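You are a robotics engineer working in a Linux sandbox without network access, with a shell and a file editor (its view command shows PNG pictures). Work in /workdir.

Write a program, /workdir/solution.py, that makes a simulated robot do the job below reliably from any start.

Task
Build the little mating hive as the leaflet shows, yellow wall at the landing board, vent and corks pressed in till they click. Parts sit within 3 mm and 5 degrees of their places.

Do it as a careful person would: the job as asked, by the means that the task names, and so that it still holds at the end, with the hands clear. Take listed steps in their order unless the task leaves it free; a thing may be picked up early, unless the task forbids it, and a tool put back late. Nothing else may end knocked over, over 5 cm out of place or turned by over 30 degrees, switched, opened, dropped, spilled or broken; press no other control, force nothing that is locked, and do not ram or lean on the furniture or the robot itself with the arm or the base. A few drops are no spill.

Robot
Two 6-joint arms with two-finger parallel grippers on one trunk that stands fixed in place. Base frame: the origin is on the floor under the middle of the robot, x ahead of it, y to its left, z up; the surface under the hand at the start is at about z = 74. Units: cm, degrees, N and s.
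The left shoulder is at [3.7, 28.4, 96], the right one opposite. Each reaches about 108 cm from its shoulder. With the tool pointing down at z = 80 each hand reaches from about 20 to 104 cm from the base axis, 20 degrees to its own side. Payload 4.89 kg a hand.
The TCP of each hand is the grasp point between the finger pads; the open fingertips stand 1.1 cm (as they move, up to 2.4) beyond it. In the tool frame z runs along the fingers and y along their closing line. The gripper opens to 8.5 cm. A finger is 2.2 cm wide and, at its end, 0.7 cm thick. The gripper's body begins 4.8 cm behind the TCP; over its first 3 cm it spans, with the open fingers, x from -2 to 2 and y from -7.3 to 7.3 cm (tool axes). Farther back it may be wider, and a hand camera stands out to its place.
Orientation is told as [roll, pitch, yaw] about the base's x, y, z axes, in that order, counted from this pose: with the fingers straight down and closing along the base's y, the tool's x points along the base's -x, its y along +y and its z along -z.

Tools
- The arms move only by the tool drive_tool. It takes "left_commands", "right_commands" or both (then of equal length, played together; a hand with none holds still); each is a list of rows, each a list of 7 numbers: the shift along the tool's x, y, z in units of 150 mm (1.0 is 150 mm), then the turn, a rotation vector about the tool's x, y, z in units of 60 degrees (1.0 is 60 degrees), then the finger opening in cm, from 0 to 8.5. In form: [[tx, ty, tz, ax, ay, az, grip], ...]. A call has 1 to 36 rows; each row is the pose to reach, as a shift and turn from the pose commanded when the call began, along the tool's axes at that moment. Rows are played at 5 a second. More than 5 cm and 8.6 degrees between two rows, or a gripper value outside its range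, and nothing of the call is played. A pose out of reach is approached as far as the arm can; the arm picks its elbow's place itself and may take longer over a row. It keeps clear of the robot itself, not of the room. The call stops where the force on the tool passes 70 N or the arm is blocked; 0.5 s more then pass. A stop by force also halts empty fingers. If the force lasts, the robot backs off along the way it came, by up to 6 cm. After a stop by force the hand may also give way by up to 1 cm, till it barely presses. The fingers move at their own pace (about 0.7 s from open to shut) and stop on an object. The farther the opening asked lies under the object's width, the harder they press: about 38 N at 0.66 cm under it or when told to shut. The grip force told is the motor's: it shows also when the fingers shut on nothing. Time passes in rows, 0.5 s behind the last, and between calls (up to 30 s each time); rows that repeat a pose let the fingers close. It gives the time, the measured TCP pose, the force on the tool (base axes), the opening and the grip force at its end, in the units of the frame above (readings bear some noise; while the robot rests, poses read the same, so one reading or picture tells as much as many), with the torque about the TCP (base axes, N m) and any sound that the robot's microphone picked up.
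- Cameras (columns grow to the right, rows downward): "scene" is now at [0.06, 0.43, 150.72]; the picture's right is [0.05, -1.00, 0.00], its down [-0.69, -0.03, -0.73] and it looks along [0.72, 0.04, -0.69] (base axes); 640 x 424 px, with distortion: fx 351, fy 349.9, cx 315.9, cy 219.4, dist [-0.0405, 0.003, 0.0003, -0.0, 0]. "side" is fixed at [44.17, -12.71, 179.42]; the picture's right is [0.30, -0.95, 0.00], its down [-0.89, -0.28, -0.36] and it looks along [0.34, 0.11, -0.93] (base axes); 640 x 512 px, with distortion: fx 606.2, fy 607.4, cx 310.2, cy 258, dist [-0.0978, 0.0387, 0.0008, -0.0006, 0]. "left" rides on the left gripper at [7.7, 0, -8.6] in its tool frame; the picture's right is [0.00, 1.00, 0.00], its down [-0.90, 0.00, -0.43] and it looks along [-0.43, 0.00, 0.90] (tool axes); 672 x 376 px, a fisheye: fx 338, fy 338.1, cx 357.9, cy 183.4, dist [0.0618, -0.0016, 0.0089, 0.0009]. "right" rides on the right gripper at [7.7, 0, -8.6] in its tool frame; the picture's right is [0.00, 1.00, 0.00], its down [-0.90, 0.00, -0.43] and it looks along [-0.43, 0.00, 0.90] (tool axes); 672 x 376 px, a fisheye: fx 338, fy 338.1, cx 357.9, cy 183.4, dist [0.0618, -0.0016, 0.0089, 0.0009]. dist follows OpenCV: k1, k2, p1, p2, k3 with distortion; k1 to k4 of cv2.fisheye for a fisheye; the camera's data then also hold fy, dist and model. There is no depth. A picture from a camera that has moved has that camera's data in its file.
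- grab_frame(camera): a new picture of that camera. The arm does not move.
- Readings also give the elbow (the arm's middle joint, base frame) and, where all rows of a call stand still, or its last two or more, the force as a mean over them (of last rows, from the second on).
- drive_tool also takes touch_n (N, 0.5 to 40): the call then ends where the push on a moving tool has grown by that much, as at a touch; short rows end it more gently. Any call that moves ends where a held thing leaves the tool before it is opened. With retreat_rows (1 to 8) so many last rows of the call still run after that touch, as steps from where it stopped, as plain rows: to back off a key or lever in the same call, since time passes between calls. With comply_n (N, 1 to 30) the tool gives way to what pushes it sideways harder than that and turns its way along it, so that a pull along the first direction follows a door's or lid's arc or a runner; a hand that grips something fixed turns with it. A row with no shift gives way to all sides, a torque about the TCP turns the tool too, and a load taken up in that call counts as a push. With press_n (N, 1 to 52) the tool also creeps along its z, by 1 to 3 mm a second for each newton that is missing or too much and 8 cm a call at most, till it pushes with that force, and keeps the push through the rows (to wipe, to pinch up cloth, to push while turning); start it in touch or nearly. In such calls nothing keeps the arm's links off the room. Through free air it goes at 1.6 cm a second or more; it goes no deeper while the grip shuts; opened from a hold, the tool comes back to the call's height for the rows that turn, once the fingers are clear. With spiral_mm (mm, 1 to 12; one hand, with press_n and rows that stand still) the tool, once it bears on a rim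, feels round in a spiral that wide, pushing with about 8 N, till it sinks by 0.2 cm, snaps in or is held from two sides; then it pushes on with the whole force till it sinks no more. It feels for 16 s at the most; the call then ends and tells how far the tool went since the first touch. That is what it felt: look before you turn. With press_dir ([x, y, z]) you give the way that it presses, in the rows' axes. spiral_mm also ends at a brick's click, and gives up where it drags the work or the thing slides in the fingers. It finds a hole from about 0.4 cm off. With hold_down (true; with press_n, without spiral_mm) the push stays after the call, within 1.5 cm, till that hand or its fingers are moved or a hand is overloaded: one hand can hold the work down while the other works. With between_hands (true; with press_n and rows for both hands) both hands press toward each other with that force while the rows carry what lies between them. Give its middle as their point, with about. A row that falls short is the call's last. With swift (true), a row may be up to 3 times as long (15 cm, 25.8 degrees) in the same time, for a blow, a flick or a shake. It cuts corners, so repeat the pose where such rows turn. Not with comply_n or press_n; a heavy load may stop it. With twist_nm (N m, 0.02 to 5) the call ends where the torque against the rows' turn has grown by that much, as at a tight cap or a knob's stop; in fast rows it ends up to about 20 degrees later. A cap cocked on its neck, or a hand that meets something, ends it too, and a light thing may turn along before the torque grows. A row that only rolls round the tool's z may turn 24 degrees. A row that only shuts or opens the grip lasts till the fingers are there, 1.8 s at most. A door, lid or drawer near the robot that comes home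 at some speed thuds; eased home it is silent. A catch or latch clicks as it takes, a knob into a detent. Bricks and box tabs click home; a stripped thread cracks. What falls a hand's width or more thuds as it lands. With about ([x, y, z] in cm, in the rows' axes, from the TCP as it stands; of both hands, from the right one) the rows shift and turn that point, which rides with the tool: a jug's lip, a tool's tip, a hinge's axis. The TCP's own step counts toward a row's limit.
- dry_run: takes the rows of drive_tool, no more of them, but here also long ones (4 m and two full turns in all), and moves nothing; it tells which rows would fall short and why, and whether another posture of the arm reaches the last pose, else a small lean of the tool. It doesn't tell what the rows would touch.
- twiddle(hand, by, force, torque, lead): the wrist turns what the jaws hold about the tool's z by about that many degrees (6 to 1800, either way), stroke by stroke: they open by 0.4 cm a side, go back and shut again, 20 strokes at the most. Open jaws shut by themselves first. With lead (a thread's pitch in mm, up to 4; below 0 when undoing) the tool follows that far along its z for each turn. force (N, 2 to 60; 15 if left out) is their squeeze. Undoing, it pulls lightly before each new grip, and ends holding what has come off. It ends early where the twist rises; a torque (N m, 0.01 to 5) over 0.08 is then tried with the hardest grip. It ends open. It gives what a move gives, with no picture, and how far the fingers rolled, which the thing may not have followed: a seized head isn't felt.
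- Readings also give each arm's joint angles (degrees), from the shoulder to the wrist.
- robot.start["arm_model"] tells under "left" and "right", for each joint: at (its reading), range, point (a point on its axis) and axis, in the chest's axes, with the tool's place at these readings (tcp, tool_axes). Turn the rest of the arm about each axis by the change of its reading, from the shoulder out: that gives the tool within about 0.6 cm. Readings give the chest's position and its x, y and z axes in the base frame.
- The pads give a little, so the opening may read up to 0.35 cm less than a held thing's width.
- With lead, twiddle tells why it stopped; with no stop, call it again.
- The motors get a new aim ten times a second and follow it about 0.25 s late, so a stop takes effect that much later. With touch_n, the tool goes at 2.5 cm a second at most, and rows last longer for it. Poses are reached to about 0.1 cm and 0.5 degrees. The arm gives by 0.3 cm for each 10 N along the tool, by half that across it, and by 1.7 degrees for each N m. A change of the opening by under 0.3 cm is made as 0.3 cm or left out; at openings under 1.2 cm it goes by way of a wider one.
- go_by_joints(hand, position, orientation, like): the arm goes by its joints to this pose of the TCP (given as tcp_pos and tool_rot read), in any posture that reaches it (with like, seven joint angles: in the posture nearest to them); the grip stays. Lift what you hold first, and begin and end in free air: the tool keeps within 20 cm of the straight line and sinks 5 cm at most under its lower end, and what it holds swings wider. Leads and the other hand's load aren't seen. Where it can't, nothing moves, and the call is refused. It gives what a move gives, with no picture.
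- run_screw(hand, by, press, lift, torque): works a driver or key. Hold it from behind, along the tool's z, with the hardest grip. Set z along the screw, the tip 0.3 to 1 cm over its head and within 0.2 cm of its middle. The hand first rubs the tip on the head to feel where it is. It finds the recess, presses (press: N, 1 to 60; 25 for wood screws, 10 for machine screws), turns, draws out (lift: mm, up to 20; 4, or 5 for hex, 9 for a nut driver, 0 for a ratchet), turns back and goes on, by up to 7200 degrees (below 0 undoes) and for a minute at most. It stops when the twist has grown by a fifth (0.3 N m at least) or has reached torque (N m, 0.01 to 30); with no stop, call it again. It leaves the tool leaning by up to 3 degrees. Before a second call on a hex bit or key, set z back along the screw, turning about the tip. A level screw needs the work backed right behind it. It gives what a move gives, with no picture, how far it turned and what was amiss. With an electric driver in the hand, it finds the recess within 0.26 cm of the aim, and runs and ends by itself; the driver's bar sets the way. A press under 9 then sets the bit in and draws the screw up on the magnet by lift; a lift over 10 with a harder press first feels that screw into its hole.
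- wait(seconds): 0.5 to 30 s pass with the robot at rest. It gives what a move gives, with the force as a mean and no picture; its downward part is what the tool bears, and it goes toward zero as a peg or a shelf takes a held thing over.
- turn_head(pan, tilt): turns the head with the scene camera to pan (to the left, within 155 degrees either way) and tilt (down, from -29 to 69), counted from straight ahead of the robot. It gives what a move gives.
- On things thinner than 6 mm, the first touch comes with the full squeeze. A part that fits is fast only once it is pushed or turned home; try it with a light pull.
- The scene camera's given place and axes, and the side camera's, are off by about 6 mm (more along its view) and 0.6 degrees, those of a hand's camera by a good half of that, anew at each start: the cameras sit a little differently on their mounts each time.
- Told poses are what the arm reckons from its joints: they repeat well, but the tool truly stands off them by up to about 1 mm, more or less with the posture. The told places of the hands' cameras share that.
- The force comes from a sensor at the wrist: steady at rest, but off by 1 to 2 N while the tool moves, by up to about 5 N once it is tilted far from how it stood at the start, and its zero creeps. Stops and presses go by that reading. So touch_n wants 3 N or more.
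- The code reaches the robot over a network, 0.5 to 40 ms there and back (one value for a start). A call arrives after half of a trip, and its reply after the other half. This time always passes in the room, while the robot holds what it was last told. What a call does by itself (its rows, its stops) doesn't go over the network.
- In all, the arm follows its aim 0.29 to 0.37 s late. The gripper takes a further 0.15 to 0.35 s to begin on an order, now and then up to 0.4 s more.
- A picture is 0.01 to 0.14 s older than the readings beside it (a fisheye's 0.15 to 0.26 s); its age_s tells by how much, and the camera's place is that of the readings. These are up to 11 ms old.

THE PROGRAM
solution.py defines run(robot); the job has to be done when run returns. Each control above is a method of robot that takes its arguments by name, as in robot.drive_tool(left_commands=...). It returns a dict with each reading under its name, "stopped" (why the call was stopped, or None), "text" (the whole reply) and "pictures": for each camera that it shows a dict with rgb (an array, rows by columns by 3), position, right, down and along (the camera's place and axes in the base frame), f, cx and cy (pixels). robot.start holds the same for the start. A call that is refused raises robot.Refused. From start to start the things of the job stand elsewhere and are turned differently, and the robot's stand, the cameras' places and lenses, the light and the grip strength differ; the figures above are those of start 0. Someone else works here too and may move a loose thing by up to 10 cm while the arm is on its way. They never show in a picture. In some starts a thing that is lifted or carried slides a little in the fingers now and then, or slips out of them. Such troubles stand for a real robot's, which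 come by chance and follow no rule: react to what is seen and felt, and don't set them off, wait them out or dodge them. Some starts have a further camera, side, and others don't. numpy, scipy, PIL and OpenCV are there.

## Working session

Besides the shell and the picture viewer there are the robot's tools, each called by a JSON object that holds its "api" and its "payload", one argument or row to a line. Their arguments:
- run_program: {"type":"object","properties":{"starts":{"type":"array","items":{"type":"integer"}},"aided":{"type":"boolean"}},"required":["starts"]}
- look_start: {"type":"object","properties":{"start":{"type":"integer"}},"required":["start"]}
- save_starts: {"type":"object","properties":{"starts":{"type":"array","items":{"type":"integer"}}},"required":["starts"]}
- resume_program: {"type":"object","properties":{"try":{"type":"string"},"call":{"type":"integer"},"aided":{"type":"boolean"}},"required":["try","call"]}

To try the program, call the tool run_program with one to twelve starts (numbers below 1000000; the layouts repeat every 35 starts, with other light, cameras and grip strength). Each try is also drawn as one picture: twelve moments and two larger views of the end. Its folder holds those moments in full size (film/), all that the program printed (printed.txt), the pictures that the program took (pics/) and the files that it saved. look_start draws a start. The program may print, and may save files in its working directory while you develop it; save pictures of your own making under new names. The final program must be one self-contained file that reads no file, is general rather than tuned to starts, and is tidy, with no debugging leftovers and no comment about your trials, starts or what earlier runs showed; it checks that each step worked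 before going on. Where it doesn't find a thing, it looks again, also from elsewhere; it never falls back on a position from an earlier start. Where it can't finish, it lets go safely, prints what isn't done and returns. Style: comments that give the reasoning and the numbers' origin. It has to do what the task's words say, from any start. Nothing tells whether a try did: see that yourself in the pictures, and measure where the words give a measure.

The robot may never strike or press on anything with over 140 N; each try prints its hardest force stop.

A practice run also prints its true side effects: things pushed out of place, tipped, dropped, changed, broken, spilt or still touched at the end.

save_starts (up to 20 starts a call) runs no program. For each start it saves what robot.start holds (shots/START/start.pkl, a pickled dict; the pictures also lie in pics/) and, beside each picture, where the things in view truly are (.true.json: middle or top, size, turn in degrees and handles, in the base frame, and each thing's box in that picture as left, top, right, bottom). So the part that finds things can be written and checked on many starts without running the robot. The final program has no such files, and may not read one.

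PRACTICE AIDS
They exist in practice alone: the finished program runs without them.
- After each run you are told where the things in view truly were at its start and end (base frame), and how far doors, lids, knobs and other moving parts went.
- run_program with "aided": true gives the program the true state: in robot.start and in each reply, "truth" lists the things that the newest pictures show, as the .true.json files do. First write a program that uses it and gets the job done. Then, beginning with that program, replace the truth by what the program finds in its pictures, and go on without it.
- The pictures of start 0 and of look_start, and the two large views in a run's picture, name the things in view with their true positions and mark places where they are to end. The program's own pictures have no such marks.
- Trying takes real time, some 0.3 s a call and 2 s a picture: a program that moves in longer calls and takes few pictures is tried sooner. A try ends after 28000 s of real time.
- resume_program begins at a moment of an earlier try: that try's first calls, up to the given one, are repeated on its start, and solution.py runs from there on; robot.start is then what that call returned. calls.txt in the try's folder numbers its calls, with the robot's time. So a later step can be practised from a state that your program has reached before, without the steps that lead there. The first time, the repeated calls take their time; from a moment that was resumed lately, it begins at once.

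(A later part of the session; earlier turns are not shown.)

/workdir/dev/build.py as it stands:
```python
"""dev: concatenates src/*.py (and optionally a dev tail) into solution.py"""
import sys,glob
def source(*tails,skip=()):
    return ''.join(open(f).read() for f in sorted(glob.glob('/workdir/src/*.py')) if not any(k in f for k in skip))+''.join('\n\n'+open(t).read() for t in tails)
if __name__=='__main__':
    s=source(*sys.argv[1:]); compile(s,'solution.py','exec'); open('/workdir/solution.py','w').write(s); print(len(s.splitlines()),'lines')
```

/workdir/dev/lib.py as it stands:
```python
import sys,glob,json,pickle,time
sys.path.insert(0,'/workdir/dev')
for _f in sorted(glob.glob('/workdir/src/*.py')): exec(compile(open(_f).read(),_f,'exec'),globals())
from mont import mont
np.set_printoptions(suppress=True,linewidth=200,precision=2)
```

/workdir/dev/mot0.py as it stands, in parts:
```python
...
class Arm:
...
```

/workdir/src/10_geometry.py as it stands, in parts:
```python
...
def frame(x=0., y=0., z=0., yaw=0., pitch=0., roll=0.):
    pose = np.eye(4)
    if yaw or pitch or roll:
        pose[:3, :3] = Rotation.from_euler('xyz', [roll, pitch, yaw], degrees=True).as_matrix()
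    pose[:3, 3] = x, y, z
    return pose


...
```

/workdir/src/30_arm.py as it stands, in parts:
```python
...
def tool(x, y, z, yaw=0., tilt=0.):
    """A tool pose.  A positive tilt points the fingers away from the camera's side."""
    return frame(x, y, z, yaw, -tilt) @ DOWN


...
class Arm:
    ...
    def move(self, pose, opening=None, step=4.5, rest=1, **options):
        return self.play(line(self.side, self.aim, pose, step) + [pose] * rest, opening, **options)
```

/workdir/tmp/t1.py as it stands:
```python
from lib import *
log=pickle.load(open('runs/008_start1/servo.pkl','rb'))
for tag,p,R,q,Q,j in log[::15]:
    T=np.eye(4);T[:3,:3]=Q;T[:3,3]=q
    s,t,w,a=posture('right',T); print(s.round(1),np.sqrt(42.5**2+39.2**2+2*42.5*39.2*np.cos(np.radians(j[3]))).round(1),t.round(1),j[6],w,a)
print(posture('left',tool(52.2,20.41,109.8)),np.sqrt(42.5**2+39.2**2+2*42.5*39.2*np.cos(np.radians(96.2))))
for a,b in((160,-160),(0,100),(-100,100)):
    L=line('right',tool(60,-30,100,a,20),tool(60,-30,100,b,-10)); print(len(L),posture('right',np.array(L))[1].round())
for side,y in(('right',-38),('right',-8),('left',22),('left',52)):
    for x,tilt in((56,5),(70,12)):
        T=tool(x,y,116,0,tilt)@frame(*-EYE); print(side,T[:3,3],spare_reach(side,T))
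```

```bash
cd /workdir; echo $PYTHONPATH; cat > py <<'E'
#!/bin/bash
cd /workdir; PYTHONPATH=/workdir/dev:$PYTHONPATH PYTHONDONTWRITEBYTECODE=1 OMP_NUM_THREADS=1 OPENBLAS_NUM_THREADS=1 exec python3 "$@"
E
chmod +x py; ./py tmp/t1.py
```

```text
58.2 58.1 15.1 -15.6 [ 52.32 -12.8  119.48] [ 0.32 -0.95 -0.  ]
57.9 57.8 15.0 -15.7 [ 52.12 -12.94 119.37] [ 0.32 -0.95 -0.  ]
58.0 57.9 14.8 -15.5 [ 52.06 -12.75 119.32] [ 0.32 -0.95 -0.  ]
58.0 57.9 14.9 -15.5 [ 52.21 -12.72 119.13] [ 0.32 -0.95 -0.  ]
58.1 58.0 14.9 -15.5 [ 52.01 -12.34 119.22] [ 0.33 -0.94 -0.  ]
58.5 58.4 15.0 -15.5 [ 52.39 -12.38 119.5 ] [ 0.33 -0.94 -0.  ]
58.3 58.2 13.5 -14.1 [ 52.18 -12.35 119.38] [ 0.33 -0.94 -0.  ]
59.9 59.7 12.1 -12.8 [ 52.35 -11.35 121.61] [ 0.35 -0.94 -0.  ]
(np.float64(54.731134945075866), np.float64(10.626708967812133), array([ 42.37,  22.25, 134.  ]), array([ 0.18,  0.98, -0.  ])) 54.617178129115494
44 [ 158.  152.  145.  138.  131.  124.  117.  109.  102.   94.   86.   78.   71.   63.   55.   47.   39.   31.   24.   16.    8.    1.   -7.  -14.  -22.  -29.  -36.  -43.  -50.  -57.  -64.  -71.  -78.
  -85.  -92.  -99. -106. -113. -120. -128. -135. -143. -150. -158.]
15 [ 8. 15. 23. 30. 36. 43. 49. 55. 62. 67. 73. 79. 85. 91. 96.]
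28 [-101.  -93.  -85.  -77.  -69.  -61.  -53.  -45.  -37.  -30.  -22.  -14.   -7.    1.    8.   15.   22.   29.   36.   43.   50.   57.   63.   70.   76.   83.   90.   96.]
right [ 64.42 -38.   108.1 ] 22.741427101677843
right [ 79.32 -38.   109.19] 12.849520579668152
right [ 64.42  -8.   108.1 ] 14.953120021288782
right [ 79.32  -8.   109.19] 5.8682120768703925
left [ 64.42  22.   108.1 ] 20.04293163537782
left [ 79.32  22.   109.19] 10.442880648700239
left [ 64.42  52.   108.1 ] 22.11151282455686
left [ 79.32  52.   109.19] 12.285808864064407
```

```bash
cd /workdir; cat > tmp/tail_survey.py <<'E'
import pickle
def run(robot):
    arms={s:Arm(robot,s) for s in('left','right')}; log=[]
    arms['right'].move(tool(50,-42,110))
    for side,ys in(('left',(22,52)),('right',(-8,-38))):
        a=arms[side]
        for x,y,tilt in((56,ys[0],5),(70,ys[0],12),(70,ys[1],12),(56,ys[1],5)):
            a.move(tool(x,y,116,0,tilt)@frame(*-EYE),8.5,rest=2)
            r=robot.grab_frame(camera=side); p=dict(r['pictures'][side]); p.pop('rgb')
            log.append((side,p,a.pose,a.gap,r.get('truth')))
        if side=='left': print(a.text); print({k:v for k,v in p.items()})
    pickle.dump(log,open('log.pkl','wb'))
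E
./py dev/build.py tmp/tail_survey.py
```

```text
279 lines
```

{"api": "run_program", "payload": {
  "starts": [0,1,2,3,4,5,6,7,8,9,10,11],
  "aided": true
}}

```text
start 0: the program ran to its end; ended at 19 s after 17 calls; force stops 0; side effects: none; picture: runs/009_start0/film.png
truly, at the start (base frame, cm): hive floor middle [87.2, 4.1, 80.9], turned -96.0 degrees; yellow front wall middle [84.2, -15.3, 79.3], turned 180.0 degrees; white long wall middle [84.2, -11.1, 79.3], turned -180.0 degrees; end wall middle [77.8, -19.9, 79.3], turned -90.0 degrees; end wall middle [90.6, -19.9, 79.3], turned -90.0 degrees; comb frame middle [87.0, -26.8, 80.0], turned -90.0 degrees; comb frame middle [87.0, -30.4, 80.0], turned -90.0 degrees; comb frame middle [87.0, -34.0, 80.0], turned -90.0 degrees; comb frame middle [87.0, -37.6, 80.0], turned -90.0 degrees; queen excluder middle [75.8, -32.2, 79.4], turned 0.0 degrees; feeder tub middle [65.3, -38.0, 78.7], turned -82.0 degrees; entrance gate middle [65.2, -9.0, 77.2], turned -90.0 degrees; crown board middle [81.4, 25.9, 75.1], turned -3.0 degrees; hive roof middle [80.3, 43.2, 76.9], turned -2.0 degrees; vent insert middle [63.1, 17.8, 75.0], turned 139.0 degrees; cork stopper middle [62.1, 30.5, 75.0], turned -61.0 degrees
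truly, at the end (base frame, cm): hive floor middle [87.2, 4.1, 80.9], turned -96.0 degrees; yellow front wall middle [84.2, -15.3, 79.3], turned 180.0 degrees; white long wall middle [84.2, -11.1, 79.3], turned -180.0 degrees; end wall middle [77.8, -19.9, 79.3], turned -90.0 degrees; end wall middle [90.6, -19.9, 79.3], turned -90.0 degrees; comb frame middle [87.0, -26.8, 80.0], turned -90.0 degrees; comb frame middle [87.0, -30.4, 80.0], turned -90.0 degrees; comb frame middle [87.0, -34.0, 80.0], turned -90.0 degrees; comb frame middle [87.0, -37.6, 80.0], turned -90.0 degrees; queen excluder middle [75.8, -32.2, 79.4], turned 0.0 degrees; feeder tub middle [65.3, -38.0, 78.7], turned -82.0 degrees; entrance gate middle [65.2, -9.0, 77.2], turned -90.0 degrees; crown board middle [81.4, 25.9, 75.1], turned -3.0 degrees; hive roof middle [80.3, 43.2, 76.9], turned -2.0 degrees; vent insert middle [63.1, 17.8, 75.0], turned 139.0 degrees; cork stopper middle [62.1, 30.5, 75.0], turned -61.0 degrees
time_s: 9.7
left_tcp_pos: [64.44, 51.95, 108.08]
left_tool_rot: [-0.1, -5.0, -0.1]
left_contact_force: [0.0, -0.3, 0.5]
left_mean force: [-0.67, -0.35, 0.25]
left_wrist_torque: [0.05, 0.0, -0.01]
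left_finger_gap: 8.51
left_grasp_force: 0.1
left_joint angles: [-23.6, 9.5, 0.0, 90.1, 104.1, 87.9, -23.7]
left_elbow: [12.7, 44.19, 137.89]
right_tcp_pos: [49.99, -41.97, 109.93]
right_tool_rot: [0.0, 0.0, 0.0]
right_contact_force: [0.2, -0.4, 0.3]
right_mean force: [0.36, -0.15, 0.19]
right_wrist_torque: [0.06, 0.02, 0.0]
right_finger_gap: 8.51
right_grasp_force: 0.0
right_joint angles: [-17.7, -9.6, 0.0, 105.1, 95.5, 90.0, -17.7]
right_elbow: [-0.6, -39.19, 137.91]
left joints allow a turn about the tool's z of: [150.0, -190.0]
chest position: [0.01, 0.0, 95.99]
chest axes: [[1.0, 0.0, 0.0], [0.0, 1.0, 0.0], [0.0, 0.0, 1.0]]
head pan, tilt: [2.8, 43.5]
{'position': array([ 56.13,  51.9 , 115.94]), 'right': array([ 0.0023,  1.    , -0.002 ]), 'down': array([ 0.8614, -0.001 ,  0.508 ]), 'along': array([ 0.5079, -0.0028, -0.8614]), 'f': 338.0, 'cx': 357.9, 'cy': 183.4, 'fy': 338.1, 'dist': array([ 0.0618, -0.0016,  0.0089,  0.0009]), 'model': 'fisheye', 'age_s': 0.178}

start 1: the program ran to its end; ended at 19 s after 17 calls; force stops 0; side effects: none; picture: runs/009_start1/film.png
truly, at the start (base frame, cm): hive floor middle [84.4, 5.9, 80.9], turned -99.0 degrees; yellow front wall middle [84.2, -15.3, 79.3], turned 180.0 degrees; white long wall middle [84.2, -11.1, 79.3], turned -180.0 degrees; end wall middle [77.8, -19.9, 79.3], turned -90.0 degrees; end wall middle [90.6, -19.9, 79.3], turned -90.0 degrees; comb frame middle [87.0, -26.8, 80.0], turned -90.0 degrees; comb frame middle [87.0, -30.4, 80.0], turned -90.0 degrees; comb frame middle [87.0, -34.0, 80.0], turned -90.0 degrees; comb frame middle [87.0, -37.6, 80.0], turned -90.0 degrees; queen excluder middle [75.8, -32.2, 79.4], turned 0.0 degrees; feeder tub middle [75.4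, -49.7, 78.7], turned 91.0 degrees; entrance gate middle [65.2, -9.0, 77.2], turned -90.0 degrees; crown board middle [73.1, 28.6, 75.1], turned -1.0 degrees; hive roof middle [80.6, 44.9, 76.9], turned -3.0 degrees; vent insert middle [67.8, -31.1, 75.0], turned -122.0 degrees; cork stopper middle [65.1, 13.8, 75.0], turned 27.0 degrees
truly, at the end (base frame, cm): hive floor middle [84.4, 5.9, 80.9], turned -99.0 degrees; yellow front wall middle [84.2, -15.3, 79.3], turned 180.0 degrees; white long wall middle [84.2, -11.1, 79.3], turned -180.0 degrees; end wall middle [77.8, -19.9, 79.3], turned -90.0 degrees; end wall middle [90.6, -19.9, 79.3], turned -90.0 degrees; comb frame middle [87.0, -26.8, 80.0], turned -90.0 degrees; comb frame middle [87.0, -30.4, 80.0], turned -90.0 degrees; comb frame middle [87.0, -34.0, 80.0], turned -90.0 degrees; comb frame middle [87.0, -37.6, 80.0], turned -90.0 degrees; queen excluder middle [75.8, -32.2, 79.4], turned 0.0 degrees; feeder tub middle [75.4, -49.7, 78.7], turned 91.0 degrees; entrance gate middle [65.2, -9.0, 77.2], turned -90.0 degrees; crown board middle [73.1, 28.6, 75.1], turned -1.0 degrees; hive roof middle [80.6, 44.9, 76.9], turned -3.0 degrees; vent insert middle [67.8, -31.1, 75.0], turned -122.0 degrees; cork stopper middle [65.1, 13.8, 75.0], turned 27.0 degrees
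time_s: 9.7
left_tcp_pos: [64.4, 52.01, 108.06]
left_tool_rot: [-0.2, -4.9, -0.1]
left_contact_force: [0.4, 0.0, 0.0]
left_mean force: [-0.34, 0.04, -0.11]
left_wrist_torque: [0.02, 0.05, 0.0]
left_finger_gap: 8.52
left_grasp_force: 0.0
left_joint angles: [-23.7, 9.5, 0.0, 90.1, 104.0, 87.9, -23.7]
left_elbow: [12.69, 44.2, 137.9]
right_tcp_pos: [49.97, -41.99, 109.97]
right_tool_rot: [0.0, 0.0, 0.0]
right_contact_force: [-0.2, 0.1, 0.2]
right_mean force: [0.06, 0.04, 0.2]
right_wrist_torque: [0.0, -0.03, -0.01]
right_finger_gap: 8.52
right_grasp_force: 0.0
right_joint angles: [-17.7, -9.7, 0.0, 105.1, 95.5, 90.0, -17.7]
right_elbow: [-0.6, -39.19, 137.89]
left joints allow a turn about the tool's z of: [150.0, -190.0]
chest position: [-0.0, 0.01, 96.0]
chest axes: [[1.0, 0.0, 0.0], [0.0, 1.0, 0.0], [0.0, 0.0, 1.0]]
head pan, tilt: [-2.7, 43.2]
{'position': array([ 56.03,  51.92, 115.95]), 'right': array([ 0.0033,  1.    , -0.0021]), 'down': array([ 0.8626, -0.0017,  0.5059]), 'along': array([ 0.5059, -0.0035, -0.8626]), 'f': 338.0, 'cx': 357.9, 'cy': 183.4, 'fy': 338.1, 'dist': array([ 0.0618, -0.0016,  0.0089,  0.0009]), 'model': 'fisheye', 'age_s': 0.157}

start 2: the program ran to its end; ended at 19 s after 17 calls; force stops 0; side effects: none; picture: runs/009_start2/film.png
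truly, at the start (base frame, cm): hive floor middle [80.6, 5.5, 80.9], turned -91.0 degrees; yellow front wall middle [84.2, -15.3, 79.3], turned 180.0 degrees; white long wall middle [86.6, -10.9, 79.3], turned 177.0 degrees; end wall middle [77.8, -19.9, 79.3], turned -90.0 degrees; end wall middle [90.6, -19.9, 79.3], turned -90.0 degrees; comb frame middle [87.0, -26.8, 80.0], turned -90.0 degrees; comb frame middle [87.0, -30.4, 80.0], turned -90.0 degrees; comb frame middle [87.0, -34.0, 80.0], turned -90.0 degrees; comb frame middle [87.0, -37.6, 80.0], turned -90.0 degrees; queen excluder middle [75.8, -32.2, 79.4], turned 0.0 degrees; feeder tub middle [64.7, 6.9, 78.7], turned -42.0 degrees; entrance gate middle [65.2, -9.0, 77.2], turned -90.0 degrees; crown board middle [86.7, 25.7, 75.1], turned 1.0 degrees; hive roof middle [84.1, 43.5, 76.9], turned 3.0 degrees; vent insert middle [93.7, -5.0, 75.0], turned 114.0 degrees; cork stopper middle [66.2, 20.4, 75.0], turned -124.0 degrees
truly, at the end (base frame, cm): hive floor middle [80.6, 5.5, 80.9], turned -91.0 degrees; yellow front wall middle [84.2, -15.3, 79.3], turned 180.0 degrees; white long wall middle [86.6, -10.9, 79.3], turned 177.0 degrees; end wall middle [77.8, -19.9, 79.3], turned -90.0 degrees; end wall middle [90.6, -19.9, 79.3], turned -90.0 degrees; comb frame middle [87.0, -26.8, 80.0], turned -90.0 degrees; comb frame middle [87.0, -30.4, 80.0], turned -90.0 degrees; comb frame middle [87.0, -34.0, 80.0], turned -90.0 degrees; comb frame middle [87.0, -37.6, 80.0], turned -90.0 degrees; queen excluder middle [75.8, -32.2, 79.4], turned 0.0 degrees; feeder tub middle [64.7, 6.9, 78.7], turned -42.0 degrees; entrance gate middle [65.2, -9.0, 77.2], turned -90.0 degrees; crown board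 middle [86.7, 25.7, 75.1], turned 1.0 degrees; hive roof middle [84.1, 43.5, 76.9], turned 3.0 degrees; vent insert middle [93.7, -5.0, 75.0], turned 114.0 degrees; cork stopper middle [66.2, 20.4, 75.0], turned -124.0 degrees
time_s: 9.8
left_tcp_pos: [64.43, 52.0, 108.13]
left_tool_rot: [0.0, -4.9, 0.0]
left_contact_force: [0.9, -0.3, -0.9]
left_mean force: [0.32, -0.13, -0.7]
left_wrist_torque: [0.05, 0.1, 0.02]
left_finger_gap: 8.51
left_grasp_force: 0.1
left_joint angles: [-23.6, 9.5, 0.0, 90.0, 104.0, 88.0, -23.6]
left_elbow: [12.71, 44.19, 137.9]
right_tcp_pos: [49.97, -42.0, 109.95]
right_tool_rot: [0.0, 0.0, 0.0]
right_contact_force: [-0.3, 0.0, -0.6]
right_mean force: [-0.42, 0.02, -0.5]
right_wrist_torque: [0.02, -0.04, -0.03]
right_finger_gap: 8.51
right_grasp_force: 0.1
right_joint angles: [-17.7, -9.7, 0.0, 105.1, 95.5, 90.0, -17.7]
right_elbow: [-0.61, -39.19, 137.9]
left joints allow a turn about the tool's z of: [150.0, -190.0]
chest position: [0.01, 0.01, 96.01]
chest axes: [[1.0, 0.0, 0.0], [0.0, 1.0, 0.0], [0.0, 0.0, 1.0]]
head pan, tilt: [6.4, 43.5]
{'position': array([ 55.89,  51.93, 115.98]), 'right': array([ 5.0e-04,  1.0e+00, -1.6e-03]), 'down': array([8.625e-01, 3.000e-04, 5.060e-01]), 'along': array([ 0.506 , -0.0016, -0.8625]), 'f': 338.0, 'cx': 357.9, 'cy': 183.4, 'fy': 338.1, 'dist': array([ 0.0618, -0.0016,  0.0089,  0.0009]), 'model': 'fisheye', 'age_s': 0.164}

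start 3: the program ran to its end; ended at 20 s after 17 calls; force stops 0; side effects: none; picture: runs/009_start3/film.png
truly, at the start (base frame, cm): hive floor middle [86.3, 3.8, 80.9], turned -96.0 degrees; yellow front wall middle [84.2, -15.3, 79.3], turned 180.0 degrees; white long wall middle [84.2, -11.1, 79.3], turned -180.0 degrees; end wall middle [77.8, -19.9, 79.3], turned -90.0 degrees; end wall middle [90.6, -19.9, 79.3], turned -90.0 degrees; comb frame middle [87.0, -26.8, 80.0], turned -90.0 degrees; comb frame middle [87.0, -30.4, 80.0], turned -90.0 degrees; comb frame middle [87.0, -34.0, 80.0], turned -90.0 degrees; comb frame middle [87.0, -37.6, 80.0], turned -90.0 degrees; queen excluder middle [75.8, -32.2, 79.4], turned 0.0 degrees; feeder tub middle [85.5, -48.7, 78.7], turned 144.0 degrees; entrance gate middle [65.2, -9.0, 77.2], turned -90.0 degrees; crown board middle [85.8, 26.8, 75.1], turned -2.0 degrees; hive roof middle [83.2, 46.4, 76.9], turned -175.0 degrees; vent insert middle [65.5, 18.5, 75.0], turned -12.0 degrees; cork stopper middle [62.5, 34.8, 75.0], turned -60.0 degrees
truly, at the end (base frame, cm): hive floor middle [86.3, 3.8, 80.9], turned -96.0 degrees; yellow front wall middle [84.2, -15.3, 79.3], turned 180.0 degrees; white long wall middle [84.2, -11.1, 79.3], turned -180.0 degrees; end wall middle [77.8, -19.9, 79.3], turned -90.0 degrees; end wall middle [90.6, -19.9, 79.3], turned -90.0 degrees; comb frame middle [87.0, -26.8, 80.0], turned -90.0 degrees; comb frame middle [87.0, -30.4, 80.0], turned -90.0 degrees; comb frame middle [87.0, -34.0, 80.0], turned -90.0 degrees; comb frame middle [87.0, -37.6, 80.0], turned -90.0 degrees; queen excluder middle [75.8, -32.2, 79.4], turned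 0.0 degrees; feeder tub middle [85.5, -48.7, 78.7], turned 144.0 degrees; entrance gate middle [65.2, -9.0, 77.2], turned -90.0 degrees; crown board middle [85.8, 26.8, 75.1], turned -2.0 degrees; hive roof middle [83.2, 46.4, 76.9], turned -175.0 degrees; vent insert middle [65.5, 18.5, 75.0], turned -12.0 degrees; cork stopper middle [62.5, 34.8, 75.0], turned -60.0 degrees
time_s: 10.2
left_tcp_pos: [64.4, 51.95, 108.11]
left_tool_rot: [0.1, -5.1, -0.1]
left_contact_force: [1.0, -0.1, 0.0]
left_mean force: [-0.23, 0.05, -0.1]
left_wrist_torque: [0.03, 0.15, -0.01]
left_finger_gap: 8.51
left_grasp_force: 0.0
left_joint angles: [-23.5, 9.4, 0.0, 90.2, 104.3, 88.1, -23.5]
left_elbow: [12.61, 44.1, 137.9]
right_tcp_pos: [49.99, -41.98, 109.98]
right_tool_rot: [0.0, 0.0, 0.0]
right_contact_force: [-0.5, 0.0, -0.5]
right_mean force: [-0.12, -0.25, -0.21]
right_wrist_torque: [-0.01, -0.05, 0.01]
right_finger_gap: 8.51
right_grasp_force: 0.0
right_joint angles: [-17.7, -9.7, 0.0, 105.1, 95.5, 90.0, -17.7]
right_elbow: [-0.61, -39.19, 137.89]
left joints allow a turn about the tool's z of: [150.0, -190.0]
chest position: [-0.0, 0.0, 96.0]
chest axes: [[1.0, 0.0, 0.0], [0.0, 1.0, 0.0001], [0.0, -0.0001, 1.0]]
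head pan, tilt: [2.9, 42.0]
{'position': array([ 55.87,  51.9 , 115.96]), 'right': array([3.0e-04, 1.0e+00, 1.1e-03]), 'down': array([ 8.612e-01, -8.000e-04,  5.081e-01]), 'along': array([ 5.081e-01,  7.000e-04, -8.612e-01]), 'f': 338.0, 'cx': 357.9, 'cy': 183.4, 'fy': 338.1, 'dist': array([ 0.0618, -0.0016,  0.0089,  0.0009]), 'model': 'fisheye', 'age_s': 0.152}

start 4: the program ran to its end; ended at 19 s after 17 calls; force stops 0; side effects: none; picture: runs/009_start4/film.png
truly, at the start (base frame, cm): hive floor middle [82.3, 16.1, 80.9], turned -92.0 degrees; yellow front wall middle [84.2, -5.3, 79.3], turned 180.0 degrees; white long wall middle [84.2, -1.1, 79.3], turned -180.0 degrees; end wall middle [77.8, -9.9, 79.3], turned -90.0 degrees; end wall middle [90.6, -9.9, 79.3], turned -90.0 degrees; comb frame middle [87.0, -16.8, 80.0], turned -90.0 degrees; comb frame middle [87.0, -20.4, 80.0], turned -90.0 degrees; comb frame middle [87.0, -24.0, 80.0], turned -90.0 degrees; comb frame middle [87.0, -27.6, 80.0], turned -90.0 degrees; queen excluder middle [75.8, -22.2, 79.4], turned 0.0 degrees; feeder tub middle [66.1, 11.8, 78.7], turned 24.0 degrees; entrance gate middle [65.2, 1.0, 77.2], turned -90.0 degrees; crown board middle [83.5, 36.8, 75.1], turned 1.0 degrees; hive roof middle [84.5, 53.4, 76.9], turned -5.0 degrees; vent insert middle [70.2, -2.3, 75.0], turned 105.0 degrees; cork stopper middle [66.6, 36.0, 75.0], turned 2.0 degrees
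truly, at the end (base frame, cm): hive floor middle [82.3, 16.1, 80.9], turned -92.0 degrees; yellow front wall middle [84.2, -5.3, 79.3], turned 180.0 degrees; white long wall middle [84.2, -1.1, 79.3], turned -180.0 degrees; end wall middle [77.8, -9.9, 79.3], turned -90.0 degrees; end wall middle [90.6, -9.9, 79.3], turned -90.0 degrees; comb frame middle [87.0, -16.8, 80.0], turned -90.0 degrees; comb frame middle [87.0, -20.4, 80.0], turned -90.0 degrees; comb frame middle [87.0, -24.0, 80.0], turned -90.0 degrees; comb frame middle [87.0, -27.6, 80.0], turned -90.0 degrees; queen excluder middle [75.8, -22.2, 79.4], turned 0.0 degrees; feeder tub middle [66.1, 11.8, 78.7], turned 24.0 degrees; entrance gate middle [65.2, 1.0, 77.2], turned -90.0 degrees; crown board middle [83.5, 36.8, 75.1], turned 1.0 degrees; hive roof middle [84.5, 53.4, 76.9], turned -5.0 degrees; vent insert middle [70.2, -2.3, 75.0], turned 105.0 degrees; cork stopper middle [66.6, 36.0, 75.0], turned 2.0 degrees
time_s: 10.0
left_tcp_pos: [64.44, 51.98, 108.07]
left_tool_rot: [0.0, -5.1, 0.0]
left_contact_force: [-0.3, 0.8, -0.1]
left_mean force: [-0.85, 0.71, -0.38]
left_wrist_torque: [-0.11, -0.05, 0.01]
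left_finger_gap: 8.51
left_grasp_force: 0.1
left_joint angles: [-23.6, 9.4, 0.0, 90.2, 104.3, 88.0, -23.5]
left_elbow: [12.7, 44.2, 137.91]
right_tcp_pos: [49.98, -41.98, 109.97]
right_tool_rot: [0.0, 0.0, 0.0]
right_contact_force: [0.4, 0.0, -0.3]
right_mean force: [0.31, 0.05, -0.22]
right_wrist_torque: [0.0, 0.06, -0.01]
right_finger_gap: 8.51
right_grasp_force: 0.1
right_joint angles: [-17.7, -9.7, 0.0, 105.1, 95.5, 90.0, -17.7]
right_elbow: [-0.6, -39.2, 137.91]
left joints allow a turn about the tool's z of: [150.0, -190.0]
chest position: [0.01, 0.03, 95.99]
chest axes: [[1.0, 0.0, 0.0], [0.0, 1.0, 0.0], [0.0, 0.0, 1.0]]
head pan, tilt: [8.4, 42.4]
{'position': array([ 55.9 ,  52.04, 115.93]), 'right': array([9.e-04, 1.e+00, 6.e-04]), 'down': array([ 0.8606, -0.0011,  0.5091]), 'along': array([ 5.091e-01,  1.000e-04, -8.606e-01]), 'f': 338.0, 'cx': 357.9, 'cy': 183.4, 'fy': 338.1, 'dist': array([ 0.0618, -0.0016,  0.0089,  0.0009]), 'model': 'fisheye', 'age_s': 0.205}

start 5: the program ran to its end; ended at 19 s after 17 calls; force stops 0; side effects: none; picture: runs/009_start5/film.png
truly, at the start (base frame, cm): hive floor middle [83.9, 4.7, 80.9], turned -99.0 degrees; yellow front wall middle [84.2, -15.3, 79.3], turned 180.0 degrees; white long wall middle [84.2, -11.1, 79.3], turned -180.0 degrees; end wall middle [77.8, -19.9, 79.3], turned -90.0 degrees; end wall middle [90.6, -19.9, 79.3], turned -90.0 degrees; comb frame middle [87.0, -26.8, 80.0], turned -90.0 degrees; comb frame middle [87.0, -30.4, 80.0], turned -90.0 degrees; comb frame middle [87.0, -34.0, 80.0], turned -90.0 degrees; comb frame middle [87.0, -37.6, 80.0], turned -90.0 degrees; queen excluder middle [75.8, -32.2, 79.4], turned 0.0 degrees; feeder tub middle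 [87.8, -45.1, 78.7], turned -88.0 degrees; entrance gate middle [65.2, -9.0, 77.2], turned -90.0 degrees; crown board middle [84.2, 26.9, 75.1], turned 0.0 degrees; hive roof middle [80.5, 44.6, 76.9], turned -1.0 degrees; vent insert middle [63.3, 0.7, 75.0], turned -56.0 degrees; cork stopper middle [62.1, 19.3, 75.0], turned 63.0 degrees
truly, at the end (base frame, cm): hive floor middle [83.9, 4.7, 80.9], turned -99.0 degrees; yellow front wall middle [84.2, -15.3, 79.3], turned 180.0 degrees; white long wall middle [84.2, -11.1, 79.3], turned -180.0 degrees; end wall middle [77.8, -19.9, 79.3], turned -90.0 degrees; end wall middle [90.6, -19.9, 79.3], turned -90.0 degrees; comb frame middle [87.0, -26.8, 80.0], turned -90.0 degrees; comb frame middle [87.0, -30.4, 80.0], turned -90.0 degrees; comb frame middle [87.0, -34.0, 80.0], turned -90.0 degrees; comb frame middle [87.0, -37.6, 80.0], turned -90.0 degrees; queen excluder middle [75.8, -32.2, 79.4], turned 0.0 degrees; feeder tub middle [87.8, -45.1, 78.7], turned -88.0 degrees; entrance gate middle [65.2, -9.0, 77.2], turned -90.0 degrees; crown board middle [84.2, 26.9, 75.1], turned 0.0 degrees; hive roof middle [80.5, 44.6, 76.9], turned -1.0 degrees; vent insert middle [63.3, 0.7, 75.0], turned -56.0 degrees; cork stopper middle [62.1, 19.3, 75.0], turned 63.0 degrees
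time_s: 9.6
left_tcp_pos: [64.43, 52.03, 108.09]
left_tool_rot: [0.0, -4.9, -0.1]
left_contact_force: [0.2, 0.5, 0.2]
left_mean force: [-0.7, 0.42, -0.01]
left_wrist_torque: [-0.1, 0.02, 0.0]
left_finger_gap: 8.53
left_grasp_force: 0.1
left_joint angles: [-23.6, 9.5, 0.0, 90.0, 104.0, 88.1, -23.6]
left_elbow: [12.7, 44.2, 137.9]
right_tcp_pos: [50.03, -42.02, 110.03]
right_tool_rot: [0.0, 0.0, -0.1]
right_contact_force: [0.2, -0.1, -0.2]
right_mean force: [0.38, 0.14, -0.02]
right_wrist_torque: [0.03, 0.02, 0.02]
right_finger_gap: 8.53
right_grasp_force: 0.2
right_joint angles: [-17.8, -9.6, 0.0, 105.0, 95.3, 90.0, -17.7]
right_elbow: [-0.5, -39.19, 137.9]
left joints allow a turn about the tool's z of: [150.0, -190.0]
chest position: [0.0, -0.0, 96.0]
chest axes: [[1.0, 0.0, 0.0], [0.0, 1.0, 0.0], [0.0, 0.0, 1.0]]
head pan, tilt: [0.6, 43.2]
{'position': array([ 56.06,  52.14, 115.97]), 'right': array([0.0024, 1.    , 0.002 ]), 'down': array([ 0.8624, -0.003 ,  0.5062]), 'along': array([ 5.062e-01,  5.000e-04, -8.624e-01]), 'f': 338.0, 'cx': 357.9, 'cy': 183.4, 'fy': 338.1, 'dist': array([ 0.0618, -0.0016,  0.0089,  0.0009]), 'model': 'fisheye', 'age_s': 0.193}

start 6: the program ran to its end; ended at 19 s after 17 calls; force stops 0; side effects: none; picture: runs/009_start6/film.png
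truly, at the start (base frame, cm): hive floor middle [79.8, 19.1, 80.9], turned -92.0 degrees; yellow front wall middle [84.2, -0.3, 79.3], turned 180.0 degrees; white long wall middle [84.2, 3.9, 79.3], turned -180.0 degrees; end wall middle [77.8, -4.9, 79.3], turned -90.0 degrees; end wall middle [90.6, -4.9, 79.3], turned -90.0 degrees; comb frame middle [87.0, -11.8, 80.0], turned -90.0 degrees; comb frame middle [87.0, -15.4, 80.0], turned -90.0 degrees; comb frame middle [87.0, -19.0, 80.0], turned -90.0 degrees; comb frame middle [87.0, -22.6, 80.0], turned -90.0 degrees; queen excluder middle [75.8, -17.2, 79.4], turned 0.0 degrees; feeder tub middle [91.3, -32.6, 78.7], turned 123.0 degrees; entrance gate middle [65.2, 6.0, 77.2], turned -90.0 degrees; crown board middle [83.0, 40.7, 75.1], turned -5.0 degrees; hive roof middle [80.9, 59.3, 76.9], turned 6.0 degrees; vent insert middle [64.0, -10.8, 75.0], turned -137.0 degrees; cork stopper middle [61.9, 39.4, 75.0], turned -126.0 degrees
truly, at the end (base frame, cm): hive floor middle [79.8, 19.1, 80.9], turned -92.0 degrees; yellow front wall middle [84.2, -0.3, 79.3], turned 180.0 degrees; white long wall middle [84.2, 3.9, 79.3], turned -180.0 degrees; end wall middle [77.8, -4.9, 79.3], turned -90.0 degrees; end wall middle [90.6, -4.9, 79.3], turned -90.0 degrees; comb frame middle [87.0, -11.8, 80.0], turned -90.0 degrees; comb frame middle [87.0, -15.4, 80.0], turned -90.0 degrees; comb frame middle [87.0, -19.0, 80.0], turned -90.0 degrees; comb frame middle [87.0, -22.6, 80.0], turned -90.0 degrees; queen excluder middle [75.8, -17.2, 79.4], turned 0.0 degrees; feeder tub middle [91.3, -32.6, 78.7], turned 123.0 degrees; entrance gate middle [65.2, 6.0, 77.2], turned -90.0 degrees; crown board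 middle [83.0, 40.7, 75.1], turned -5.0 degrees; hive roof middle [80.9, 59.3, 76.9], turned 6.0 degrees; vent insert middle [64.0, -10.8, 75.0], turned -137.0 degrees; cork stopper middle [61.9, 39.4, 75.0], turned -126.0 degrees
time_s: 10.3
left_tcp_pos: [64.4, 51.99, 108.1]
left_tool_rot: [0.1, -5.1, 0.1]
left_contact_force: [0.5, 0.1, 0.6]
left_mean force: [-0.16, 0.16, 0.09]
left_wrist_torque: [-0.03, 0.04, 0.0]
left_finger_gap: 8.51
left_grasp_force: 0.2
left_joint angles: [-23.6, 9.3, 0.0, 90.3, 104.4, 88.1, -23.4]
left_elbow: [12.61, 44.11, 137.91]
right_tcp_pos: [49.96, -41.99, 110.05]
right_tool_rot: [0.0, 0.0, 0.0]
right_contact_force: [-0.4, 0.1, -0.1]
right_mean force: [-0.24, 0.04, -0.12]
right_wrist_torque: [-0.01, -0.06, 0.02]
right_finger_gap: 8.51
right_grasp_force: 0.0
right_joint angles: [-17.7, -9.7, 0.0, 105.1, 95.4, 90.0, -17.7]
right_elbow: [-0.59, -39.11, 137.89]
left joints allow a turn about the tool's z of: [150.0, -190.0]
chest position: [0.01, -0.0, 95.99]
chest axes: [[1.0, 0.0001, 0.0], [-0.0001, 1.0, 0.0], [0.0, 0.0, 1.0]]
head pan, tilt: [8.9, 43.9]
{'position': array([ 55.84,  52.  , 115.97]), 'right': array([-0.003 ,  1.    ,  0.0016]), 'down': array([0.8608, 0.0018, 0.509 ]), 'along': array([ 0.509 ,  0.0029, -0.8608]), 'f': 338.0, 'cx': 357.9, 'cy': 183.4, 'fy': 338.1, 'dist': array([ 0.0618, -0.0016,  0.0089,  0.0009]), 'model': 'fisheye', 'age_s': 0.213}

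start 7: the program ran to its end; ended at 19 s after 17 calls; force stops 0; side effects: none; picture: runs/009_start7/film.png
truly, at the start (base frame, cm): hive floor middle [84.7, 16.3, 80.9], turned 177.0 degrees; yellow front wall middle [84.2, -5.3, 79.3], turned 180.0 degrees; white long wall middle [84.2, -1.1, 79.3], turned -180.0 degrees; end wall middle [77.8, -9.9, 79.3], turned -90.0 degrees; end wall middle [90.6, -9.9, 79.3], turned -90.0 degrees; comb frame middle [87.0, -16.8, 80.0], turned -90.0 degrees; comb frame middle [87.0, -20.4, 80.0], turned -90.0 degrees; comb frame middle [87.0, -24.0, 80.0], turned -90.0 degrees; comb frame middle [87.0, -27.6, 80.0], turned -90.0 degrees; queen excluder middle [75.8, -22.2, 79.4], turned 0.0 degrees; feeder tub middle [64.3, -25.0, 78.7], turned -75.0 degrees; entrance gate middle [65.2, 1.0, 77.2], turned -90.0 degrees; crown board middle [83.7, 39.4, 75.1], turned 1.0 degrees; hive roof middle [80.7, 55.6, 76.9], turned -1.0 degrees; vent insert middle [67.9, 13.2, 75.0], turned 177.0 degrees; cork stopper middle [66.3, 19.5, 75.0], turned 58.0 degrees
truly, at the end (base frame, cm): hive floor middle [84.7, 16.3, 80.9], turned 177.0 degrees; yellow front wall middle [84.2, -5.3, 79.3], turned 180.0 degrees; white long wall middle [84.2, -1.1, 79.3], turned -180.0 degrees; end wall middle [77.8, -9.9, 79.3], turned -90.0 degrees; end wall middle [90.6, -9.9, 79.3], turned -90.0 degrees; comb frame middle [87.0, -16.8, 80.0], turned -90.0 degrees; comb frame middle [87.0, -20.4, 80.0], turned -90.0 degrees; comb frame middle [87.0, -24.0, 80.0], turned -90.0 degrees; comb frame middle [87.0, -27.6, 80.0], turned -90.0 degrees; queen excluder middle [75.8, -22.2, 79.4], turned 0.0 degrees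; feeder tub middle [64.3, -25.0, 78.7], turned -75.0 degrees; entrance gate middle [65.2, 1.0, 77.2], turned -90.0 degrees; crown board middle [83.7, 39.4, 75.1], turned 1.0 degrees; hive roof middle [80.7, 55.6, 76.9], turned -1.0 degrees; vent insert middle [67.9, 13.2, 75.0], turned 177.0 degrees; cork stopper middle [66.3, 19.5, 75.0], turned 58.0 degrees
time_s: 10.3
left_tcp_pos: [64.4, 51.96, 108.06]
left_tool_rot: [-0.1, -5.0, 0.0]
left_contact_force: [0.2, 0.6, 0.4]
left_mean force: [-0.3, 0.23, 0.1]
left_wrist_torque: [-0.09, 0.04, 0.0]
left_finger_gap: 8.52
left_grasp_force: 0.1
left_joint angles: [-23.6, 9.5, 0.0, 90.1, 104.1, 87.9, -23.5]
left_elbow: [12.7, 44.2, 137.89]
right_tcp_pos: [49.97, -42.02, 110.03]
right_tool_rot: [0.0, 0.0, 0.0]
right_contact_force: [0.2, 0.2, 0.7]
right_mean force: [0.19, 0.12, 0.3]
right_wrist_torque: [-0.01, 0.04, 0.01]
right_finger_gap: 8.52
right_grasp_force: 0.0
right_joint angles: [-17.7, -9.6, 0.0, 105.0, 95.3, 90.0, -17.7]
right_elbow: [-0.61, -39.2, 137.9]
left joints allow a turn about the tool's z of: [150.0, -190.0]
chest position: [-0.02, 0.02, 96.01]
chest axes: [[1.0, 0.0, 0.0001], [0.0, 1.0, 0.0], [-0.0001, 0.0, 1.0]]
head pan, tilt: [9.4, 43.7]
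{'position': array([ 55.92,  51.84, 115.96]), 'right': array([-2.0e-04,  1.0e+00, -1.9e-03]), 'down': array([0.8618, 0.0011, 0.5074]), 'along': array([ 0.5074, -0.0015, -0.8617]), 'f': 338.0, 'cx': 357.9, 'cy': 183.4, 'fy': 338.1, 'dist': array([ 0.0618, -0.0016,  0.0089,  0.0009]), 'model': 'fisheye', 'age_s': 0.202}

start 8: the program ran to its end; ended at 19 s after 17 calls; force stops 0; side effects: none; picture: runs/009_start8/film.png
truly, at the start (base frame, cm): hive floor middle [82.2, 7.1, 80.9], turned 176.0 degrees; yellow front wall middle [84.2, -15.3, 79.3], turned 180.0 degrees; white long wall middle [84.2, -11.1, 79.3], turned -180.0 degrees; end wall middle [77.8, -19.9, 79.3], turned -90.0 degrees; end wall middle [90.6, -19.9, 79.3], turned -90.0 degrees; comb frame middle [87.0, -26.8, 80.0], turned -90.0 degrees; comb frame middle [87.0, -30.4, 80.0], turned -90.0 degrees; comb frame middle [87.0, -34.0, 80.0], turned -90.0 degrees; comb frame middle [87.0, -37.6, 80.0], turned -90.0 degrees; queen excluder middle [75.8, -32.2, 79.4], turned 0.0 degrees; feeder tub middle [69.5, -46.0, 78.7], turned -102.0 degrees; entrance gate middle [65.2, -9.0, 77.2], turned -90.0 degrees; crown board middle [84.4, 25.2, 75.1], turned 2.0 degrees; hive roof middle [80.8, 43.0, 76.9], turned 3.0 degrees; vent insert middle [103.1, -7.6, 75.0], turned -156.0 degrees; cork stopper middle [62.6, 5.5, 75.0], turned -4.0 degrees
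truly, at the end (base frame, cm): hive floor middle [82.2, 7.1, 80.9], turned 176.0 degrees; yellow front wall middle [84.2, -15.3, 79.3], turned 180.0 degrees; white long wall middle [84.2, -11.1, 79.3], turned -180.0 degrees; end wall middle [77.8, -19.9, 79.3], turned -90.0 degrees; end wall middle [90.6, -19.9, 79.3], turned -90.0 degrees; comb frame middle [87.0, -26.8, 80.0], turned -90.0 degrees; comb frame middle [87.0, -30.4, 80.0], turned -90.0 degrees; comb frame middle [87.0, -34.0, 80.0], turned -90.0 degrees; comb frame middle [87.0, -37.6, 80.0], turned -90.0 degrees; queen excluder middle [75.8, -32.2, 79.4], turned 0.0 degrees; feeder tub middle [69.5, -46.0, 78.7], turned -102.0 degrees; entrance gate middle [65.2, -9.0, 77.2], turned -90.0 degrees; crown board middle [84.4, 25.2, 75.1], turned 2.0 degrees; hive roof middle [80.8, 43.0, 76.9], turned 3.0 degrees; vent insert middle [103.1, -7.6, 75.0], turned -156.0 degrees; cork stopper middle [62.6, 5.5, 75.0], turned -4.0 degrees
time_s: 9.9
left_tcp_pos: [64.41, 51.96, 108.11]
left_tool_rot: [0.0, -4.9, 0.0]
left_contact_force: [0.4, 0.2, 0.2]
left_mean force: [-0.09, 0.29, -0.34]
left_wrist_torque: [-0.02, 0.07, 0.0]
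left_finger_gap: 8.5
left_grasp_force: 0.1
left_joint angles: [-23.6, 9.5, 0.0, 90.1, 104.1, 88.1, -23.5]
left_elbow: [12.69, 44.22, 137.9]
right_tcp_pos: [50.01, -41.94, 109.99]
right_tool_rot: [0.0, 0.0, -0.1]
right_contact_force: [0.3, 0.3, 0.1]
right_mean force: [0.35, 0.21, 0.01]
right_wrist_torque: [-0.04, 0.04, -0.01]
right_finger_gap: 8.5
right_grasp_force: 0.1
right_joint angles: [-17.7, -9.6, 0.0, 105.0, 95.4, 90.0, -17.5]
right_elbow: [-0.59, -39.2, 137.91]
left joints allow a turn about the tool's z of: [150.0, -190.0]
chest position: [-0.01, -0.0, 95.98]
chest axes: [[1.0, 0.0, 0.0], [0.0, 1.0, 0.0], [0.0, 0.0, 1.0]]
head pan, tilt: [-0.8, 42.9]
{'position': array([ 55.9 ,  51.93, 115.99]), 'right': array([0.0012, 1.    , 0.0016]), 'down': array([ 0.8633, -0.0019,  0.5048]), 'along': array([ 0.5048,  0.0009, -0.8633]), 'f': 338.0, 'cx': 357.9, 'cy': 183.4, 'fy': 338.1, 'dist': array([ 0.0618, -0.0016,  0.0089,  0.0009]), 'model': 'fisheye', 'age_s': 0.189}

start 9: the program ran to its end; ended at 20 s after 17 calls; force stops 0; side effects: none; picture: runs/009_start9/film.png
truly, at the start (base frame, cm): hive floor middle [89.4, 14.4, 80.9], turned -89.0 degrees; yellow front wall middle [89.2, -5.3, 79.3], turned 180.0 degrees; white long wall middle [89.2, -1.1, 79.3], turned -180.0 degrees; end wall middle [82.8, -9.9, 79.3], turned -90.0 degrees; end wall middle [95.6, -9.9, 79.3], turned -90.0 degrees; comb frame middle [92.0, -16.8, 80.0], turned -90.0 degrees; comb frame middle [92.0, -20.4, 80.0], turned -90.0 degrees; comb frame middle [92.0, -24.0, 80.0], turned -90.0 degrees; comb frame middle [92.0, -27.6, 80.0], turned -90.0 degrees; queen excluder middle [80.8, -22.2, 79.4], turned 0.0 degrees; feeder tub middle [69.0, -15.7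, 78.7], turned -167.0 degrees; entrance gate middle [70.2, 1.0, 77.2], turned -90.0 degrees; crown board middle [88.2, 34.9, 75.1], turned 0.0 degrees; hive roof middle [83.7, 53.6, 76.9], turned -5.0 degrees; vent insert middle [69.3, 23.2, 75.0], turned 149.0 degrees; cork stopper middle [72.1, 16.4, 75.0], turned -23.0 degrees
truly, at the end (base frame, cm): hive floor middle [89.4, 14.4, 80.9], turned -89.0 degrees; yellow front wall middle [89.2, -5.3, 79.3], turned 180.0 degrees; white long wall middle [89.2, -1.1, 79.3], turned -180.0 degrees; end wall middle [82.8, -9.9, 79.3], turned -90.0 degrees; end wall middle [95.6, -9.9, 79.3], turned -90.0 degrees; comb frame middle [92.0, -16.8, 80.0], turned -90.0 degrees; comb frame middle [92.0, -20.4, 80.0], turned -90.0 degrees; comb frame middle [92.0, -24.0, 80.0], turned -90.0 degrees; comb frame middle [92.0, -27.6, 80.0], turned -90.0 degrees; queen excluder middle [80.8, -22.2, 79.4], turned 0.0 degrees; feeder tub middle [69.0, -15.7, 78.7], turned -167.0 degrees; entrance gate middle [70.2, 1.0, 77.2], turned -90.0 degrees; crown board middle [88.2, 34.9, 75.1], turned 0.0 degrees; hive roof middle [83.7, 53.6, 76.9], turned -5.0 degrees; vent insert middle [69.3, 23.2, 75.0], turned 149.0 degrees; cork stopper middle [72.1, 16.4, 75.0], turned -23.0 degrees
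time_s: 10.7
left_tcp_pos: [64.4, 51.98, 108.1]
left_tool_rot: [-0.2, -5.0, 0.0]
left_contact_force: [-0.1, -0.2, 0.4]
left_mean force: [-0.81, -0.09, 0.26]
left_wrist_torque: [-0.01, -0.01, -0.03]
left_finger_gap: 8.51
left_grasp_force: 0.0
left_joint angles: [-23.7, 9.4, 0.0, 90.2, 104.1, 87.8, -23.6]
left_elbow: [12.61, 44.2, 137.88]
right_tcp_pos: [49.96, -41.97, 110.01]
right_tool_rot: [0.0, 0.0, 0.0]
right_contact_force: [0.2, 0.2, 0.0]
right_mean force: [0.31, 0.13, 0.19]
right_wrist_torque: [-0.03, 0.04, 0.01]
right_finger_gap: 8.51
right_grasp_force: 0.1
right_joint angles: [-17.7, -9.7, 0.0, 105.1, 95.4, 90.0, -17.7]
right_elbow: [-0.6, -39.2, 137.9]
left joints allow a turn about the tool's z of: [150.0, -190.0]
chest position: [-0.0, -0.0, 96.01]
chest axes: [[1.0, 0.0, 0.0], [0.0, 1.0, 0.0], [0.0, 0.0, 1.0]]
head pan, tilt: [11.8, 39.1]
{'position': array([ 55.99,  51.85, 115.95]), 'right': array([ 1.0e-04,  1.0e+00, -3.2e-03]), 'down': array([0.8608, 0.0016, 0.509 ]), 'along': array([ 0.509 , -0.0028, -0.8608]), 'f': 338.0, 'cx': 357.9, 'cy': 183.4, 'fy': 338.1, 'dist': array([ 0.0618, -0.0016,  0.0089,  0.0009]), 'model': 'fisheye', 'age_s': 0.175}

start 10: the program ran to its end; ended at 19 s after 17 calls; force stops 0; side effects: none; picture: runs/009_start10/film.png
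truly, at the start (base frame, cm): hive floor middle [94.3, 5.8, 80.9], turned -89.0 degrees; yellow front wall middle [89.2, -15.3, 79.3], turned 180.0 degrees; white long wall middle [89.2, -11.1, 79.3], turned -180.0 degrees; end wall middle [82.8, -19.9, 79.3], turned -90.0 degrees; end wall middle [95.6, -19.9, 79.3], turned -90.0 degrees; comb frame middle [92.0, -26.8, 80.0], turned -90.0 degrees; comb frame middle [92.0, -30.4, 80.0], turned -90.0 degrees; comb frame middle [92.0, -34.0, 80.0], turned -90.0 degrees; comb frame middle [92.0, -37.6, 80.0], turned -90.0 degrees; queen excluder middle [80.8, -32.2, 79.4], turned 0.0 degrees; feeder tub middle [80.0, 0.5, 78.7], turned 6.0 degrees; entrance gate middle [70.2, -9.0, 77.2], turned -90.0 degrees; crown board middle [85.4, 26.5, 75.1], turned 1.0 degrees; hive roof middle [87.7, 43.7, 76.9], turned 4.0 degrees; vent insert middle [68.8, 33.5, 75.0], turned 68.0 degrees; cork stopper middle [68.8, 7.7, 75.0], turned -116.0 degrees
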